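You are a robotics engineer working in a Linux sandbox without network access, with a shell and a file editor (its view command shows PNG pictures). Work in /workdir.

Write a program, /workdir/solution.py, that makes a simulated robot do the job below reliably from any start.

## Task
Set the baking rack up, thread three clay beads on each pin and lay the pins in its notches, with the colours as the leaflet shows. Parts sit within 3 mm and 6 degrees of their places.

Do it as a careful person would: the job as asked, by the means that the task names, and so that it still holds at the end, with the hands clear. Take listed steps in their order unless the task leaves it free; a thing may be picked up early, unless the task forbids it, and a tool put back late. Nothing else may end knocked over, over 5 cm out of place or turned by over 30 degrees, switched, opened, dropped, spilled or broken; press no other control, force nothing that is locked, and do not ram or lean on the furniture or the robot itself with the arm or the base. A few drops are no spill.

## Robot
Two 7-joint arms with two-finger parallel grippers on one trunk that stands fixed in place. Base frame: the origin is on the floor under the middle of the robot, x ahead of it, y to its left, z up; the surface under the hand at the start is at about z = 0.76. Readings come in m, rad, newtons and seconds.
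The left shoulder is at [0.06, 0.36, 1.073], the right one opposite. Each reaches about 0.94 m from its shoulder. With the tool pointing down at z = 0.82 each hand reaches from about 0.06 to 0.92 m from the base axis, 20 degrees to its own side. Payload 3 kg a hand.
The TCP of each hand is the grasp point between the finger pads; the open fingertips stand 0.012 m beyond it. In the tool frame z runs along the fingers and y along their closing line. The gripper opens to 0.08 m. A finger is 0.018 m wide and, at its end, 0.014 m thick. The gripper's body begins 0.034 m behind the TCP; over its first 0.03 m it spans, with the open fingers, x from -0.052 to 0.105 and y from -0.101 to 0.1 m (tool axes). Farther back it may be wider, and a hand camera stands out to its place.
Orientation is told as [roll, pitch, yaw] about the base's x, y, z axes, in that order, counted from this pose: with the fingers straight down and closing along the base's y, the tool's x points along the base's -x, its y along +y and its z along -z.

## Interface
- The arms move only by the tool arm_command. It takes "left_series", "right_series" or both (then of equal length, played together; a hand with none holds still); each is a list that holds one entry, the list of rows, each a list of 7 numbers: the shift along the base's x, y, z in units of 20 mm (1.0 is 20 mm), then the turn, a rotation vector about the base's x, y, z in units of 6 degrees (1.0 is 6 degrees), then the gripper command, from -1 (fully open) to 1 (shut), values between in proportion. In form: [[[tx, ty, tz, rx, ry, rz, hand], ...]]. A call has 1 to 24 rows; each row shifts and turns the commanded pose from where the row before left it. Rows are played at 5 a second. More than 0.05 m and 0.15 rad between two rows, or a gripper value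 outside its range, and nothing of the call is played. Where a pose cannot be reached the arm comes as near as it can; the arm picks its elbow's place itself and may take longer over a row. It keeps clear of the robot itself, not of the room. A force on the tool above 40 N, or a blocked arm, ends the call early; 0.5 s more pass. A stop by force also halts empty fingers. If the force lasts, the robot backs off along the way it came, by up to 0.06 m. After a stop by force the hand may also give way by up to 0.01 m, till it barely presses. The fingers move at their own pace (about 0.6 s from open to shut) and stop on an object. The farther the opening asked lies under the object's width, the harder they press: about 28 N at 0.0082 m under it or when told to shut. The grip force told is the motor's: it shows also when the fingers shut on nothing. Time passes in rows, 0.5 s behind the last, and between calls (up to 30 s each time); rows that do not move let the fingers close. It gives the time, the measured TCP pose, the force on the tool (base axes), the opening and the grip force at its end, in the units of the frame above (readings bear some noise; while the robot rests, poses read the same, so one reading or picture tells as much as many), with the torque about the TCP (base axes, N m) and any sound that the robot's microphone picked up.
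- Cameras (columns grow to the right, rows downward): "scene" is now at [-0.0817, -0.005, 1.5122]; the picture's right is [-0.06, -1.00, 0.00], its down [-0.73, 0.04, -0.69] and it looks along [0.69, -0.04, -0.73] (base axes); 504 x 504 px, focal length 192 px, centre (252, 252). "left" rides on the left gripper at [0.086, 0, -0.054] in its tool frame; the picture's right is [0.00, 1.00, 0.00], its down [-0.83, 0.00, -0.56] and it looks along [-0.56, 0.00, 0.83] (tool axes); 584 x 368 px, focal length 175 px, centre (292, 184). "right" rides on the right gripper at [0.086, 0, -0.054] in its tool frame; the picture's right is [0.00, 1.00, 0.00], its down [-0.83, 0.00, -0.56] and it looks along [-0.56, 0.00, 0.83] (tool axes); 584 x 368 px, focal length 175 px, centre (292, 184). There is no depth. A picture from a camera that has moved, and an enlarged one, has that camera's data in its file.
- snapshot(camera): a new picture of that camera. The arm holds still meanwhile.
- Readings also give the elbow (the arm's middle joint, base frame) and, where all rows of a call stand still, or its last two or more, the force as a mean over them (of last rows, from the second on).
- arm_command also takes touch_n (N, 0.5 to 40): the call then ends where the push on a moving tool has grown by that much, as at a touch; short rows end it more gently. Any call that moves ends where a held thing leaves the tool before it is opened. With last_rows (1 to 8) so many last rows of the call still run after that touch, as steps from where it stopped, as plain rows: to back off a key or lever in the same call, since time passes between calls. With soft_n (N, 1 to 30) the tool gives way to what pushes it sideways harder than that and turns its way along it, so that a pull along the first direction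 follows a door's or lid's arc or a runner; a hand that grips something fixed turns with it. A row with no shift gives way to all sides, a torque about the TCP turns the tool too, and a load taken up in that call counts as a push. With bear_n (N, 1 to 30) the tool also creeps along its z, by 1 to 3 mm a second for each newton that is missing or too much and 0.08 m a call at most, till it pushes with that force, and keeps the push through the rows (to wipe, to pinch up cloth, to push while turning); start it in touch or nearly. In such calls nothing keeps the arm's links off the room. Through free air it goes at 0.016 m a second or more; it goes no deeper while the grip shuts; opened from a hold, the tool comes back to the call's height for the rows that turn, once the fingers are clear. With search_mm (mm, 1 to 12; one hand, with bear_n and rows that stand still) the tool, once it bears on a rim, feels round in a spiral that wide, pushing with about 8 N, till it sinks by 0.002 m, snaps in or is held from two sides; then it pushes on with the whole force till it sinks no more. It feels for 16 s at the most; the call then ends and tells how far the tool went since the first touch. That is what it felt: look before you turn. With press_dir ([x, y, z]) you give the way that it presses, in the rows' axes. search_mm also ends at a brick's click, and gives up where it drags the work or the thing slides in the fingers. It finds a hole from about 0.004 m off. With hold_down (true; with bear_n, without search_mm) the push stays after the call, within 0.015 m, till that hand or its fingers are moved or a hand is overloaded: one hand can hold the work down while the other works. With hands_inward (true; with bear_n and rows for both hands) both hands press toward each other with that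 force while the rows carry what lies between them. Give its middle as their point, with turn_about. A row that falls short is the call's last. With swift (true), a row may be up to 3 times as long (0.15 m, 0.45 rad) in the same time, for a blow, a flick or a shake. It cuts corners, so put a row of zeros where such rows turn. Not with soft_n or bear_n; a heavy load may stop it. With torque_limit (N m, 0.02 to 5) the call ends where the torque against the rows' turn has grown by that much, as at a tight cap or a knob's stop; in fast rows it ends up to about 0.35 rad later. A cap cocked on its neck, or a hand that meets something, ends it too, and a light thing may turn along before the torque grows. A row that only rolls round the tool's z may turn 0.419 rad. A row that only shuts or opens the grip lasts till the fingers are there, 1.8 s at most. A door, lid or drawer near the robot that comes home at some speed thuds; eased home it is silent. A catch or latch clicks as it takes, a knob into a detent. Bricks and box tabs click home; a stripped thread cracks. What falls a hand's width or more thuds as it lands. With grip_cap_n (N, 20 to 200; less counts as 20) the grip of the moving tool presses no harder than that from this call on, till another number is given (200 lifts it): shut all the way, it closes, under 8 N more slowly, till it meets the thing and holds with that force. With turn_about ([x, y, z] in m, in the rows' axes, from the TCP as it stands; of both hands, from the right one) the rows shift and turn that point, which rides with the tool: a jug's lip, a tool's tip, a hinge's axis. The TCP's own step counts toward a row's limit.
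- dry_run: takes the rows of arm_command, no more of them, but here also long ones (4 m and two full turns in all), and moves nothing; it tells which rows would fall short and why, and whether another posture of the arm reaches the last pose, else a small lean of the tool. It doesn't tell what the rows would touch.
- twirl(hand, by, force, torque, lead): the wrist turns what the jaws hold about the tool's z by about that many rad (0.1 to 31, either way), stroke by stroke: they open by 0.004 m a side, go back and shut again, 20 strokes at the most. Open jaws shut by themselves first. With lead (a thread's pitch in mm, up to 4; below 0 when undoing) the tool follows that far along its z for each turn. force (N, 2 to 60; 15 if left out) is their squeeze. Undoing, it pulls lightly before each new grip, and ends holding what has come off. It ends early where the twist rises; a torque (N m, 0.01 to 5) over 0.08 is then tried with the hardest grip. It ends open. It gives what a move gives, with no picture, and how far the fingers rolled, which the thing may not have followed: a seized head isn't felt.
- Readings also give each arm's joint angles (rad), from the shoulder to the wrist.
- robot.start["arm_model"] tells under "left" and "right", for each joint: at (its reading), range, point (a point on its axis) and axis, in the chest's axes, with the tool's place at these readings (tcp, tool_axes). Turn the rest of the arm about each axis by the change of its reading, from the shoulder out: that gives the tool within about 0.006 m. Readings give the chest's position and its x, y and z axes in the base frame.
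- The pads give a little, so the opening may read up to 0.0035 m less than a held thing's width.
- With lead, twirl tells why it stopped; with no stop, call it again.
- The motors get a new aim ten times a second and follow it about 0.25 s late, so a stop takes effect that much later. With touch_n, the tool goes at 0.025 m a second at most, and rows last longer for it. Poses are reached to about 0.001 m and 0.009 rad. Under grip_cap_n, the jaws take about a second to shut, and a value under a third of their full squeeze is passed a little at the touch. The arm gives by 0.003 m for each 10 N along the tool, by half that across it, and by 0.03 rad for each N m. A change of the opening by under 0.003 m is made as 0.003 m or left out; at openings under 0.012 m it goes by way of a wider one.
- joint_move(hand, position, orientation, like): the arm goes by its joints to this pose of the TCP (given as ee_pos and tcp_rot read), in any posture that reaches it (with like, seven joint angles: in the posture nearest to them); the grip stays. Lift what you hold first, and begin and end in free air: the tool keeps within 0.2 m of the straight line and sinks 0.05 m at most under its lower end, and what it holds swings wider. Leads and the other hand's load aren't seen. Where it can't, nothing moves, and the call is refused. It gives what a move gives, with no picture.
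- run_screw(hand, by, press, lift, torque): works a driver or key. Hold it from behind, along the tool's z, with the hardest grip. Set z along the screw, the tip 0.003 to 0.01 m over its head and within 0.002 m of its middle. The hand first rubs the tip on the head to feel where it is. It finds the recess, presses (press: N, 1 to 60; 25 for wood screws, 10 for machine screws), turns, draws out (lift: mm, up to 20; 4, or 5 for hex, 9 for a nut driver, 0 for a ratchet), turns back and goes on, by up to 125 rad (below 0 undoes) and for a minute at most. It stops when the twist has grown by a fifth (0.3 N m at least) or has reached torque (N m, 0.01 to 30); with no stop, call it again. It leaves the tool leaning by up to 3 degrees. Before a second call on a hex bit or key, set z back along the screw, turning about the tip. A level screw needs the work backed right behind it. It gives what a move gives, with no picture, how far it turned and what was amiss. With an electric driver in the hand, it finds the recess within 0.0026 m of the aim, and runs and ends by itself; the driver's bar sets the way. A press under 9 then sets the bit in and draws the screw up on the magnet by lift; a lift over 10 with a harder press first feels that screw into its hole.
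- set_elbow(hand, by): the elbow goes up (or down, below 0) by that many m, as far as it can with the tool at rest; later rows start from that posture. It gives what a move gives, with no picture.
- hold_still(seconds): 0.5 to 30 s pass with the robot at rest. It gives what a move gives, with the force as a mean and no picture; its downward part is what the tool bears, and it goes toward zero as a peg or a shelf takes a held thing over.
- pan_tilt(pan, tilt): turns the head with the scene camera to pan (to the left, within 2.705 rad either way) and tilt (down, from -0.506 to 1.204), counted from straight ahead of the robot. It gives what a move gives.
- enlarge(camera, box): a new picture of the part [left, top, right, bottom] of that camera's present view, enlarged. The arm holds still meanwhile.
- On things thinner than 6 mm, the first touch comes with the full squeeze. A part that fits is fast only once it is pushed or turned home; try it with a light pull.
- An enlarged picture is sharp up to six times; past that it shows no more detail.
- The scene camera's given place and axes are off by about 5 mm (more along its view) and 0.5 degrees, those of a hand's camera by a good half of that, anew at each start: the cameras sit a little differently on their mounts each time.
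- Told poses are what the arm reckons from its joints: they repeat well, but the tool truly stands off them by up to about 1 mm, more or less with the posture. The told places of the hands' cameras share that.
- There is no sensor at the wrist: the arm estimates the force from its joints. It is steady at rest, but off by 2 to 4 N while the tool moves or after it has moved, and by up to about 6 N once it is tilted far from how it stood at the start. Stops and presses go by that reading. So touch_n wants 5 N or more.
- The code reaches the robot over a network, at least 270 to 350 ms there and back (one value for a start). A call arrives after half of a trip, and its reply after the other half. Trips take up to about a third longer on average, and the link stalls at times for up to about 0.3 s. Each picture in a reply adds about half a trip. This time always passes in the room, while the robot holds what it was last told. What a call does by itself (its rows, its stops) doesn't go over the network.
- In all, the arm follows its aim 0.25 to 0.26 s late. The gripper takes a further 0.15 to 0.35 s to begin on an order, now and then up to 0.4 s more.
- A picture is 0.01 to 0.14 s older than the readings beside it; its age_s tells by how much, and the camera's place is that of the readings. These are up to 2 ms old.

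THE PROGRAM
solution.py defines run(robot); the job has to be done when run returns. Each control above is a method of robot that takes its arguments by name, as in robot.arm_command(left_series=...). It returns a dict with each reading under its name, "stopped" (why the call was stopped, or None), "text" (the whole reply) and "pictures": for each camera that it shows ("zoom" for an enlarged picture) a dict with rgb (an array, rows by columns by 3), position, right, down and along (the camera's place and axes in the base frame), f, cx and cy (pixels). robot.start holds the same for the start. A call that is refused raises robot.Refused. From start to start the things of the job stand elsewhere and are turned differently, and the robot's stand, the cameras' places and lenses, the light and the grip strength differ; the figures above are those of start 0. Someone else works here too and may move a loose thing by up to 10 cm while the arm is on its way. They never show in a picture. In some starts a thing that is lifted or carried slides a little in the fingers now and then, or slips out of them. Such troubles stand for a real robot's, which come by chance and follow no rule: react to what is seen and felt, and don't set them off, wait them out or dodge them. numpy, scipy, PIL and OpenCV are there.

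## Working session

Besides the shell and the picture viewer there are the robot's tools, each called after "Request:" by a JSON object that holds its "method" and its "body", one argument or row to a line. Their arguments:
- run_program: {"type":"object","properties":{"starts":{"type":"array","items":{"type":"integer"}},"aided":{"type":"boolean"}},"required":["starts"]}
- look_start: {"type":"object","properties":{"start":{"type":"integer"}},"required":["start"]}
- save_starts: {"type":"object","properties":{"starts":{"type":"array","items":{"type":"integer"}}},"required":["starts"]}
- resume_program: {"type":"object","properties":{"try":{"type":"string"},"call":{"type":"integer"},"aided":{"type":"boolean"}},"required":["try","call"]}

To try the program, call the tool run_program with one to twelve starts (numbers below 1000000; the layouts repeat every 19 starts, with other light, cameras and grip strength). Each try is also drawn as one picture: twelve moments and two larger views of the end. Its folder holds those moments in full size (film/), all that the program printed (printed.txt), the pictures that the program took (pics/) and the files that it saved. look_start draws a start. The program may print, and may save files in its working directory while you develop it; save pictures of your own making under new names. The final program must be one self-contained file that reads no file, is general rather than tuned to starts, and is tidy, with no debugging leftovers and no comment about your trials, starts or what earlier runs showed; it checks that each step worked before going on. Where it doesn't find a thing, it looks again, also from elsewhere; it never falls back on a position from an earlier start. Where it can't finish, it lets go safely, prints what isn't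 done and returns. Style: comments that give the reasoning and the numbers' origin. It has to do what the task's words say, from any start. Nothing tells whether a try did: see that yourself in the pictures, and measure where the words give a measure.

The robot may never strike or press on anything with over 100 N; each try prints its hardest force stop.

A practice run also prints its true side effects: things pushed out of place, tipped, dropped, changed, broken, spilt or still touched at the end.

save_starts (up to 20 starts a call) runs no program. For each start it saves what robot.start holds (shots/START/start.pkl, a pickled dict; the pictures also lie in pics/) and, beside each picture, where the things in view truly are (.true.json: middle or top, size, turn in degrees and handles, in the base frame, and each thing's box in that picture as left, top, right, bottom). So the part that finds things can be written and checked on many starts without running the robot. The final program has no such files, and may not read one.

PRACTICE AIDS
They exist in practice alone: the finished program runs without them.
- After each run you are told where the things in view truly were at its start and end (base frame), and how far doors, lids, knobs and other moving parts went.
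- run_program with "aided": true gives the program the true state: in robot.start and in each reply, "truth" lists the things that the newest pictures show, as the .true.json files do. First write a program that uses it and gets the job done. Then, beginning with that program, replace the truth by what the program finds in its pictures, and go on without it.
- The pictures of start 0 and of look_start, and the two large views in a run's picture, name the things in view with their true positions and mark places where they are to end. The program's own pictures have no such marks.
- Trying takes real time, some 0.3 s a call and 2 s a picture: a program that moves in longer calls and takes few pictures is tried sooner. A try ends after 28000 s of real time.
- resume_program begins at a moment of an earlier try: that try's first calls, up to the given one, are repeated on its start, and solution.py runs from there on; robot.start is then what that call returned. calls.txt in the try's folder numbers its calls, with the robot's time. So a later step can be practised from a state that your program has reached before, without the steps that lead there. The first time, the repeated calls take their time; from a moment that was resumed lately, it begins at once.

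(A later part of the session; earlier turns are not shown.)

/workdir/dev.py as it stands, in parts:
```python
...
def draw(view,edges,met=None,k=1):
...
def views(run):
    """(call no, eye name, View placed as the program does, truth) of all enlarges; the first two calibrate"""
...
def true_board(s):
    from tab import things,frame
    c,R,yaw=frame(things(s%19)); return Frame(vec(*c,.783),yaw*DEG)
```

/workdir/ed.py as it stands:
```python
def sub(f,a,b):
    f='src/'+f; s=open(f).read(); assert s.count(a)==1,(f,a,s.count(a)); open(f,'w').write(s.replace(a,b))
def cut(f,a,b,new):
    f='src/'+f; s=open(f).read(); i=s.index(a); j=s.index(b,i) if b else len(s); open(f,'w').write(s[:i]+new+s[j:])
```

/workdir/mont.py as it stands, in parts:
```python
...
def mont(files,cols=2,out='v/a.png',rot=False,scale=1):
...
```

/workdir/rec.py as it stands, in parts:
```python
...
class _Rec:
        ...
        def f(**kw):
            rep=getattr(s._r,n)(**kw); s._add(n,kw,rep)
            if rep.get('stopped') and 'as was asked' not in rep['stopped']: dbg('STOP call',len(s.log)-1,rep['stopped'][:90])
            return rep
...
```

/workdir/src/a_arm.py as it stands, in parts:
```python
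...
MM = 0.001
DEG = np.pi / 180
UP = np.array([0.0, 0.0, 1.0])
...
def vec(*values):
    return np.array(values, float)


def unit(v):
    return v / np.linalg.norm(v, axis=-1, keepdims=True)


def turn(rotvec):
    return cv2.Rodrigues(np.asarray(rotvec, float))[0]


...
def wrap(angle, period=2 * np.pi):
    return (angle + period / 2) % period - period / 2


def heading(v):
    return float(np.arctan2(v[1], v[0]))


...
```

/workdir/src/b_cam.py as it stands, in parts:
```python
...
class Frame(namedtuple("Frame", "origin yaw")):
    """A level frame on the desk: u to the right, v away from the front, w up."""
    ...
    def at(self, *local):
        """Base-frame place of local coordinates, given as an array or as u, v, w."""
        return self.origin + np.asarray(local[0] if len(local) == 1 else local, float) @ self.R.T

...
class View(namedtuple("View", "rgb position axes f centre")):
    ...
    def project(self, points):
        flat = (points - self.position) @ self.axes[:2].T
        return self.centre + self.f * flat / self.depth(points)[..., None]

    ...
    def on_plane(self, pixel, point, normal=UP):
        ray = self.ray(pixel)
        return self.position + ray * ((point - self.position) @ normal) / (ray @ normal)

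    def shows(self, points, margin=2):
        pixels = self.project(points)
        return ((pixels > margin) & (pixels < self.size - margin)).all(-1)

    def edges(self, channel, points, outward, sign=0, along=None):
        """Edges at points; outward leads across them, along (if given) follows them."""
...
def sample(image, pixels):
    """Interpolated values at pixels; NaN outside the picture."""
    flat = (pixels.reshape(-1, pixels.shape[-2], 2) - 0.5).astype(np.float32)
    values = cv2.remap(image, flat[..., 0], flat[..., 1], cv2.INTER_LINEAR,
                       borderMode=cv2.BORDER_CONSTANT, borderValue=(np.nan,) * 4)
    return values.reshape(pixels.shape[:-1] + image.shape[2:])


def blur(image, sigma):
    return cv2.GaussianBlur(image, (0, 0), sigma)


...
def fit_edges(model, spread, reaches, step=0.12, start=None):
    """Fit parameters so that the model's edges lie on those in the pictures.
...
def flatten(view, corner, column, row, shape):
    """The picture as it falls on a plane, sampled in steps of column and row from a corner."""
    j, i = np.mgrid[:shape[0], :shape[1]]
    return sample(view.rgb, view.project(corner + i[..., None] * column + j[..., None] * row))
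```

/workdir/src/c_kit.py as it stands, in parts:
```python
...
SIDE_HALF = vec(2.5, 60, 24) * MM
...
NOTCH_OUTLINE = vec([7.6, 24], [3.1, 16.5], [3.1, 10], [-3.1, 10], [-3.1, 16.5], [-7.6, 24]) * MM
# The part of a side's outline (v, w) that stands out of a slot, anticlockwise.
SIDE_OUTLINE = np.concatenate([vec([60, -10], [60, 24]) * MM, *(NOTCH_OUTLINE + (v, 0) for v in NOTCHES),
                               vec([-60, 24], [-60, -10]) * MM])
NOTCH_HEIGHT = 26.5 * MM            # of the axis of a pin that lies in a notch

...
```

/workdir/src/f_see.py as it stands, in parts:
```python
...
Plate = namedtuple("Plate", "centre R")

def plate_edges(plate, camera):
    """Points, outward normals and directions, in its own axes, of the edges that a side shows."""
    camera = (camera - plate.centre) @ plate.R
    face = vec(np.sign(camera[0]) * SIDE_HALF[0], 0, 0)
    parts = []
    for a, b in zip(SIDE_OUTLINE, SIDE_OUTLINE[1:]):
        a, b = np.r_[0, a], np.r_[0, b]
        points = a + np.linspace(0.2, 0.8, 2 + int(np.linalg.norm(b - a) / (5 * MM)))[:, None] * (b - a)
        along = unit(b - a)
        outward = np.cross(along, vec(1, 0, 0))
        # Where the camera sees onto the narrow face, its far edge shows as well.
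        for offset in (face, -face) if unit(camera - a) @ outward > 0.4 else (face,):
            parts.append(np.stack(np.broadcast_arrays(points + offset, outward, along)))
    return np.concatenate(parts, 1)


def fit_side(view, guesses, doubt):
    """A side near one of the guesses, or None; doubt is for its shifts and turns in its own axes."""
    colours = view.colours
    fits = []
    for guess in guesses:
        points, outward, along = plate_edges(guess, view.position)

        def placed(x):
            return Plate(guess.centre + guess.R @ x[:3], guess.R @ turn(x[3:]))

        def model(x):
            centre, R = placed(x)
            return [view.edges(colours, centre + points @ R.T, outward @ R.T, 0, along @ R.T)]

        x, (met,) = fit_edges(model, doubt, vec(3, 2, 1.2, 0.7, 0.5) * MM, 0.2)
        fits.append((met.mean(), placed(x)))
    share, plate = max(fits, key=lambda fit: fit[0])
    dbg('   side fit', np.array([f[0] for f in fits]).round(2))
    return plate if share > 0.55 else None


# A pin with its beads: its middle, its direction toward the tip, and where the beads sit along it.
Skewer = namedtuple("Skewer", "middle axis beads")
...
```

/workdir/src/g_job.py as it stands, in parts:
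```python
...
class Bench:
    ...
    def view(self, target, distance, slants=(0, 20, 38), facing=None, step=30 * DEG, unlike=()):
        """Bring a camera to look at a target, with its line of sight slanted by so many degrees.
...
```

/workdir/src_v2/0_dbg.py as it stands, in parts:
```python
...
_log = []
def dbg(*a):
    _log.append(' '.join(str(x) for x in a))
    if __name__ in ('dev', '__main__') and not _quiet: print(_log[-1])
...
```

View /workdir/v/a.png

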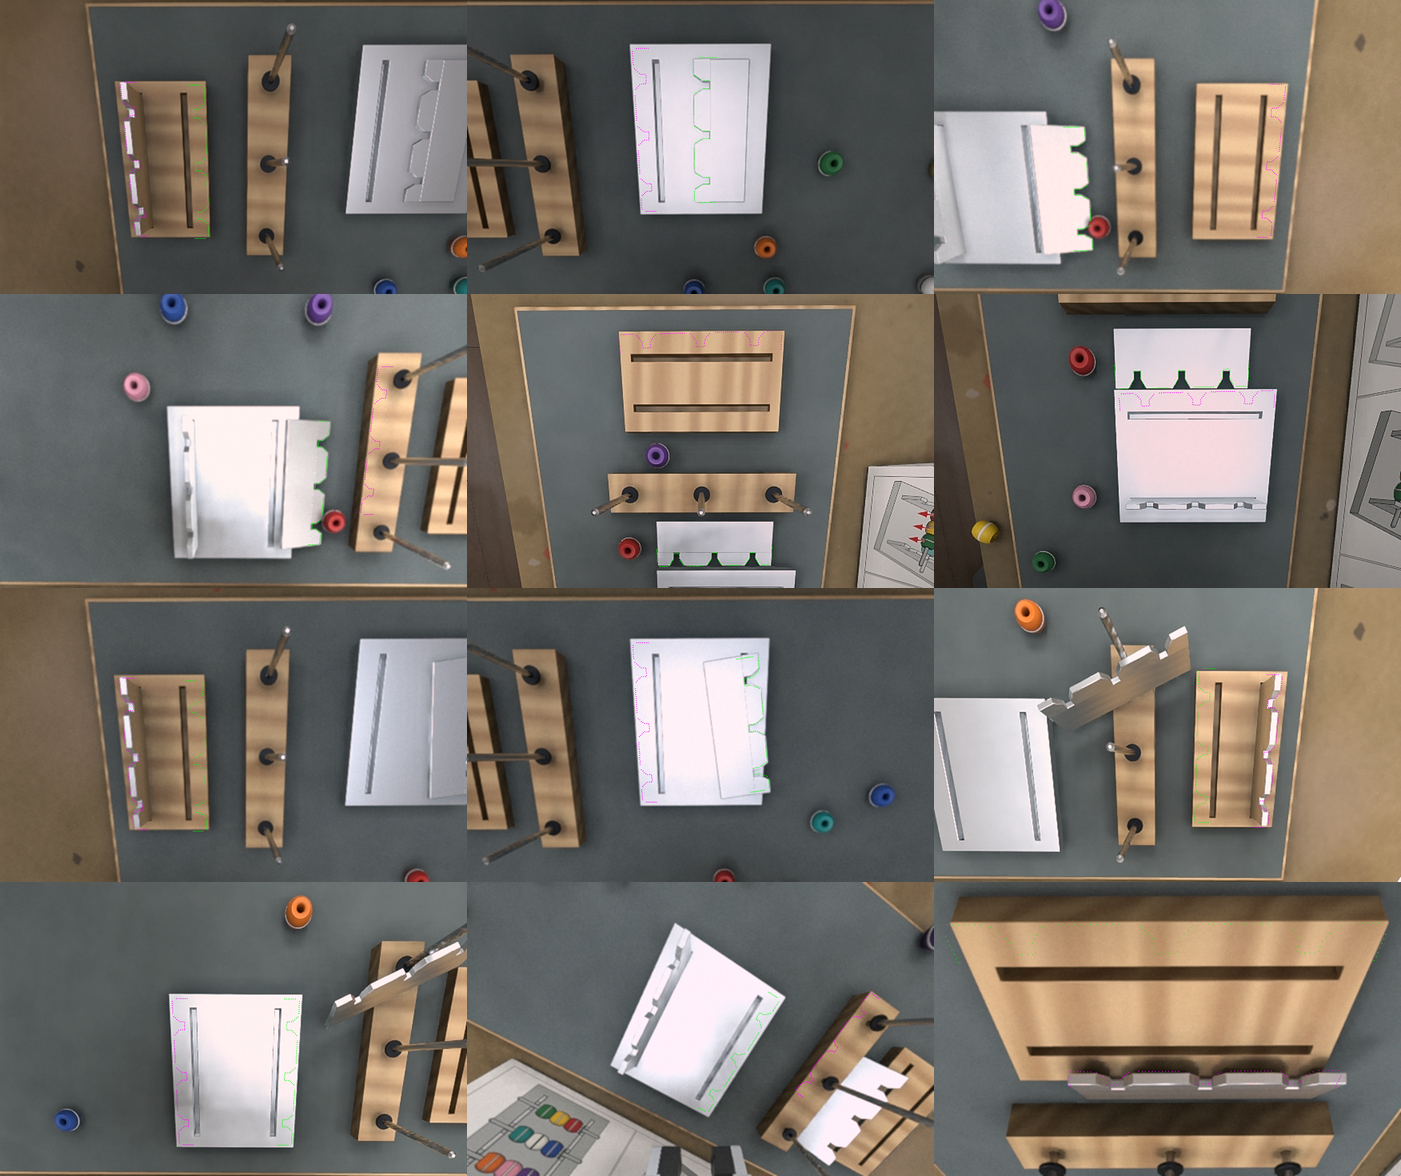

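```bash
cd /workdir; cat > p2.py <<'E'
from ed import *
cut('c_kit.py',"# The part of a side's outline","NOTCH_HEIGHT =",'''# A side's outline (v, w), anticlockwise; the part from the third corner on stands out of a slot.
SIDE_OUTLINE = np.concatenate([vec([-60, -10], [-60, -24], [60, -24], [60, -10], [60, 24]) * MM,
                               *(NOTCH_OUTLINE + (v, 0) for v in NOTCHES), vec([-60, 24], [-60, -10]) * MM])
''')
sub('c_kit.py','third corner','fourth corner')
sub('b_cam.py','''    return sample(view.rgb, view.project(corner + i[..., None] * column + j[..., None] * row))
''','''    return sample(view.rgb, view.project(corner + i[..., None] * column + j[..., None] * row))


def strokes(lines):
    """Points every 2 mm along level lines, given by their ends, and the lines' headings there."""
    parts = [(np.linspace(a, b, 2 + int(np.linalg.norm(b - a) / (2 * MM)), endpoint=False)[1:], heading(b - a)) for a, b in lines]
    return np.concatenate([np.c_[points, np.full(len(points), angle)] for points, angle in parts])


def match_shapes(view, middle, half, heights, shapes):
    """Yields frames in a square, at any of the heights, in which one of the shapes fits the edges; the best first.

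    Bare metal mirrors whatever is near, so only the directions of edges count,
    and not their contrast.  Directions are doubled to make both senses alike.
    """
    cell, rim = 2 * MM, 34
    n, found = int(half / cell) + rim, []
    for z in heights:
        corner = vec(*middle[:2], z) - vec(n, n, 0) * cell
        image = flatten(view, corner, vec(cell / 2, 0, 0), vec(0, cell / 2, 0), (4 * n + 1, 4 * n + 1))
        gy, gx = np.nan_to_num(np.gradient(blur(image, 0.6), axis=(0, 1)))
        field = blur(np.stack([gy * gy - gx * gx, -2 * gx * gy, gx * gx + gy * gy], 2).sum(3), 1.2)[::2, ::2]
        field = field[..., :2] / (field[..., 2:] + 2 * np.median(field[field[..., 2] > 0, 2]))
        for shape, yaw in itertools.product(shapes, np.arange(0, 360, 4) * DEG):
            i, j = np.int32(np.round(shape[:, :2] @ turn(UP * yaw)[:2, :2].T / cell) + rim).T
            kernel = np.zeros((2 * rim + 1, 2 * rim + 1, 2), np.float32)
            np.add.at(kernel, (j, i), np.c_[np.cos(2 * (shape[:, 2] + yaw)), np.sin(2 * (shape[:, 2] + yaw))] / len(shape))
            match = sum(cv2.filter2D(field[..., k], -1, kernel[..., k]) for k in range(2))[rim:-rim, rim:-rim]
            j, i = np.unravel_index(match.argmax(), match.shape)
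            found.append((match[j, i], Frame(corner + vec(i + rim, j + rim, 0) * cell, yaw)))
    told = []
    for score, frame in sorted(found, key=lambda pair: -pair[0]):
        sight = unit(frame.origin - view.position)
        if all(np.linalg.norm(sight - other) > 2 * DEG or abs(wrap(frame.yaw - yaw)) > 20 * DEG for other, yaw in told):
            told.append((sight, frame.yaw))
            dbg('   shape', round(float(score), 2))
            yield frame
''')
cut('f_see.py','def plate_edges(','# A pin with its beads:','''def plate_edges(plate, camera, corners):
    """Points, outward normals and directions, in its own axes, of the edges that a side shows."""
    camera = (camera - plate.centre) @ plate.R
    face = vec(np.sign(camera[0]) * SIDE_HALF[0], 0, 0)
    parts = []
    for a, b in zip(corners, corners[1:]):
        a, b = np.r_[0, a], np.r_[0, b]
        points = a + np.linspace(0.2, 0.8, 2 + int(np.linalg.norm(b - a) / (5 * MM)))[:, None] * (b - a)
        along = unit(b - a)
        outward = np.cross(along, vec(1, 0, 0))
        # Where the camera sees onto the narrow face, its far edge shows as well.
        for offset in (face, -face) if unit(camera - a) @ outward > 0.4 else (face,):
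            parts.append(np.stack(np.broadcast_arrays(points + offset, outward, along)))
    return np.concatenate(parts, 1)


def fit_side(view, guesses, doubt, corners=SIDE_OUTLINE[3:], reaches=vec(3, 2, 1.2, 0.7, 0.5) * MM):
    """A side near one of the guesses, or None; doubt is for its shifts and turns in its own axes."""
    colours = view.colours
    fits = []
    for guess in guesses:
        points, outward, along = plate_edges(guess, view.position, corners)

        def placed(x):
            return Plate(guess.centre + guess.R @ x[:3], guess.R @ turn(x[3:]))

        def model(x):
            centre, R = placed(x)
            return [view.edges(colours, centre + points @ R.T, outward @ R.T, 0, along @ R.T)]

        x, (met,) = fit_edges(model, doubt, reaches, 0.2)
        fits.append((met.mean(), placed(x)))
    share, plate = max(fits, key=lambda fit: fit[0])
    dbg('   side fit', np.sort([f[0] for f in fits])[::-1][:4].round(2))
    return plate if share > 0.55 else None


def spot_side(view, middle, half, allowed):
    """A side that lies or leans anyhow in a square, or None.  It is told by its three notches."""
    # Seen aslant, the notches look less deep.
    shapes = [strokes((vec(v, 0) + (a - (0, SIDE_HALF[2])) * (1, depth), vec(v, 0) + (b - (0, SIDE_HALF[2])) * (1, depth))
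                      for v in NOTCHES for a, b in itertools.pairwise(np.r_[vec([12, 24]) * MM, NOTCH_OUTLINE, vec([-12, 24]) * MM]))
              for depth in (1, 0.65)]
    crests = match_shapes(view, middle, half, middle[2] + vec(-9, 7, 23, 39, 55) * MM, shapes)
    for crest in itertools.islice((crest for crest in crests if allowed(crest.origin)), 3):
        turns = [crest.R @ turn(vec(0, pitch, 0)) @ turn(vec(lean, 0, 0)) @ vec([0, 1, 0], [0, 0, 1], [1, 0, 0])
                 for lean in np.arange(-60, 121, 20) * DEG for pitch in vec(0, -12, 12) * DEG]
        guesses = [Plate(crest.origin - R @ (SIDE_HALF * (1, 0, 1)), R) for R in turns]
        plate = fit_side(view, guesses, vec(5 * MM, 3 * MM, 4 * MM, 4 * DEG, 10 * DEG, 6 * DEG), SIDE_OUTLINE, vec(5, 4, 3, 2, 1.2, 0.7, 0.5) * MM)
        if plate:
            return plate
    return None


''')
sub('f_see.py','vec([12, 24]) * MM, NOTCH_OUTLINE, vec([-12, 24]) * MM','vec([12, 24]) * MM, NOTCH_OUTLINE, vec([-12, 24]) * MM')
E
python3 p2.py; cat src/0_dbg.py; cat > t_plate.py <<'E'
from dev import *
import dev
ims=[]
for s,run in [(1,'027'),(2,'027'),(3,'027'),(6,'027'),(9,'027'),(63,'025')]:
    S=views('runs/%s_start%d'%(run,s)); B=true_board(s)
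    S=[x for x in S if any('side' in t['name'] and t['tilt']>10 for t in x.truth)][:4]
    for x in S:
        t0=time.time(); v=x.view; m=v.on_plane(v.size/2,B.origin); dev._log.clear()
        T=[t for t in x.truth if 'side' in t['name'] and t['tilt']>10][0]; O=[t for t in x.truth if 'side' in t['name'] and t['tilt']<=10]
        dev._quiet=True
        P=spot_side(v,m,0.15,lambda p:True)
        print(s,x.i,round(time.time()-t0,1),' '.join(l.strip().replace('side fit','').replace('shape','|') for l in dev._log)[:150],P and ((P.centre-T['centre'])*1000).round(1),P and round(np.degrees(np.arccos(P.R[2,2]))),T['tilt'])
        if P: pts=plate_edges(P,v.position,SIDE_OUTLINE)[0]; ims.append(draw(v,[v.project(P.centre+pts@P.R.T)],k=2))
mont(ims,cols=4,scale=0.3)
E
python3 t_plate.py
```

```text
import numpy as _np
_np.set_printoptions(suppress=True, linewidth=250)
_log = []
def dbg(*a):
    _log.append(' '.join(str(x) for x in a))
    if __name__ in ('dev', '__main__') and not _quiet: print(_log[-1])
_quiet = False
1 31 3.5 | 0.53  [0.92 0.89 0.85 0.78] [-24.6 209.   11.6] 12 90
1 34 3.5 | 0.62  [0.8  0.77 0.76 0.76] [ 1.  -0.3 -4.6] 78 90
1 37 3.5 | 0.65  [0.86 0.86 0.85 0.85] [-0.7  0.2 -4.1] 81 90
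1 40 3.5 | 0.61  [0.91 0.88 0.88 0.88] [-1.   0.2 -2. ] 87 90
2 70 3.6 | 0.78  [0.99 0.97 0.97 0.97] [ 1.4 -0.8 -4.5] 103 115
2 73 3.6 | 0.76  [0.81 0.8  0.78 0.78] [ 1.1 -1.4 -1.4] 110 115
2 76 3.5 | 0.72  [0.95 0.95 0.94 0.9 ] [ 1.2 -0.7 -2.3] 114 115
2 79 3.6 | 0.75  [0.98 0.98 0.97 0.97] [ 0.6 -1.8 -1.5] 113 115
3 65 3.5 | 0.81  [1.   1.   1.   0.92] [-0.2  0.6 -1.4] 92 90
3 68 3.6 | 0.77  [1. 1. 1. 1.] [-0.1  1.3 -0.9] 86 90
3 71 3.7 | 0.81  [0.94 0.94 0.94 0.94] [-0.8  0.  -1.1] 91 90
3 74 3.6 | 0.81  [0.9  0.89 0.88 0.87] [-1.   0.3 -1.9] 90 90
6 32 3.5 | 0.56  [0.7  0.7  0.65 0.61] [-29.4 226.6  13.1] 5 90
6 35 3.5 | 0.58  [0.8  0.79 0.78 0.78] [-2.1  1.   4.6] 86 90
6 38 3.5 | 0.7  [0.81 0.81 0.72 0.7 ] [-2.1 -0.2 -3.8] 84 90
6 41 3.6 | 0.66  [0.79 0.77 0.68 0.68] [-1.2 -1.3 -2.3] 92 90
9 32 3.5 | 0.6  [0.96 0.92 0.9  0.87] [ 44.7  60.2 -17.9] 5 17
9 35 3.9 | 0.48  [0.35 0.35 0.34 0.33] | 0.45  [0.69 0.65 0.48 0.42] [68.1 10.7  2.8] 28 17
9 38 3.6 | 0.57  [0.89 0.6  0.53 0.53] [ 28.7  81.7 -24.3] 21 17
9 41 3.6 | 0.55  [0.61 0.6  0.55 0.53] [ 34.6  83.9 -23. ] 8 17
63 116 4.1 | 0.47  [0.49 0.46 0.45 0.44] | 0.46  [0.48 0.41 0.31 0.26] | 0.43  [0.37 0.29 0.27 0.26] None None 61
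63 119 3.5 | 0.54  [0.6  0.54 0.54 0.52] [-0.5  8.5 -6.2] 51 61
63 127 3.5 | 0.49  [0.57 0.54 0.47 0.46] [ 0.9 -4.1 -5.8] 68 61
63 130 3.8 | 0.58  [0.54 0.49 0.44 0.43] | 0.42  [0.82 0.45 0.44 0.33] [-40.5   1.  -31.6] 39 61
```

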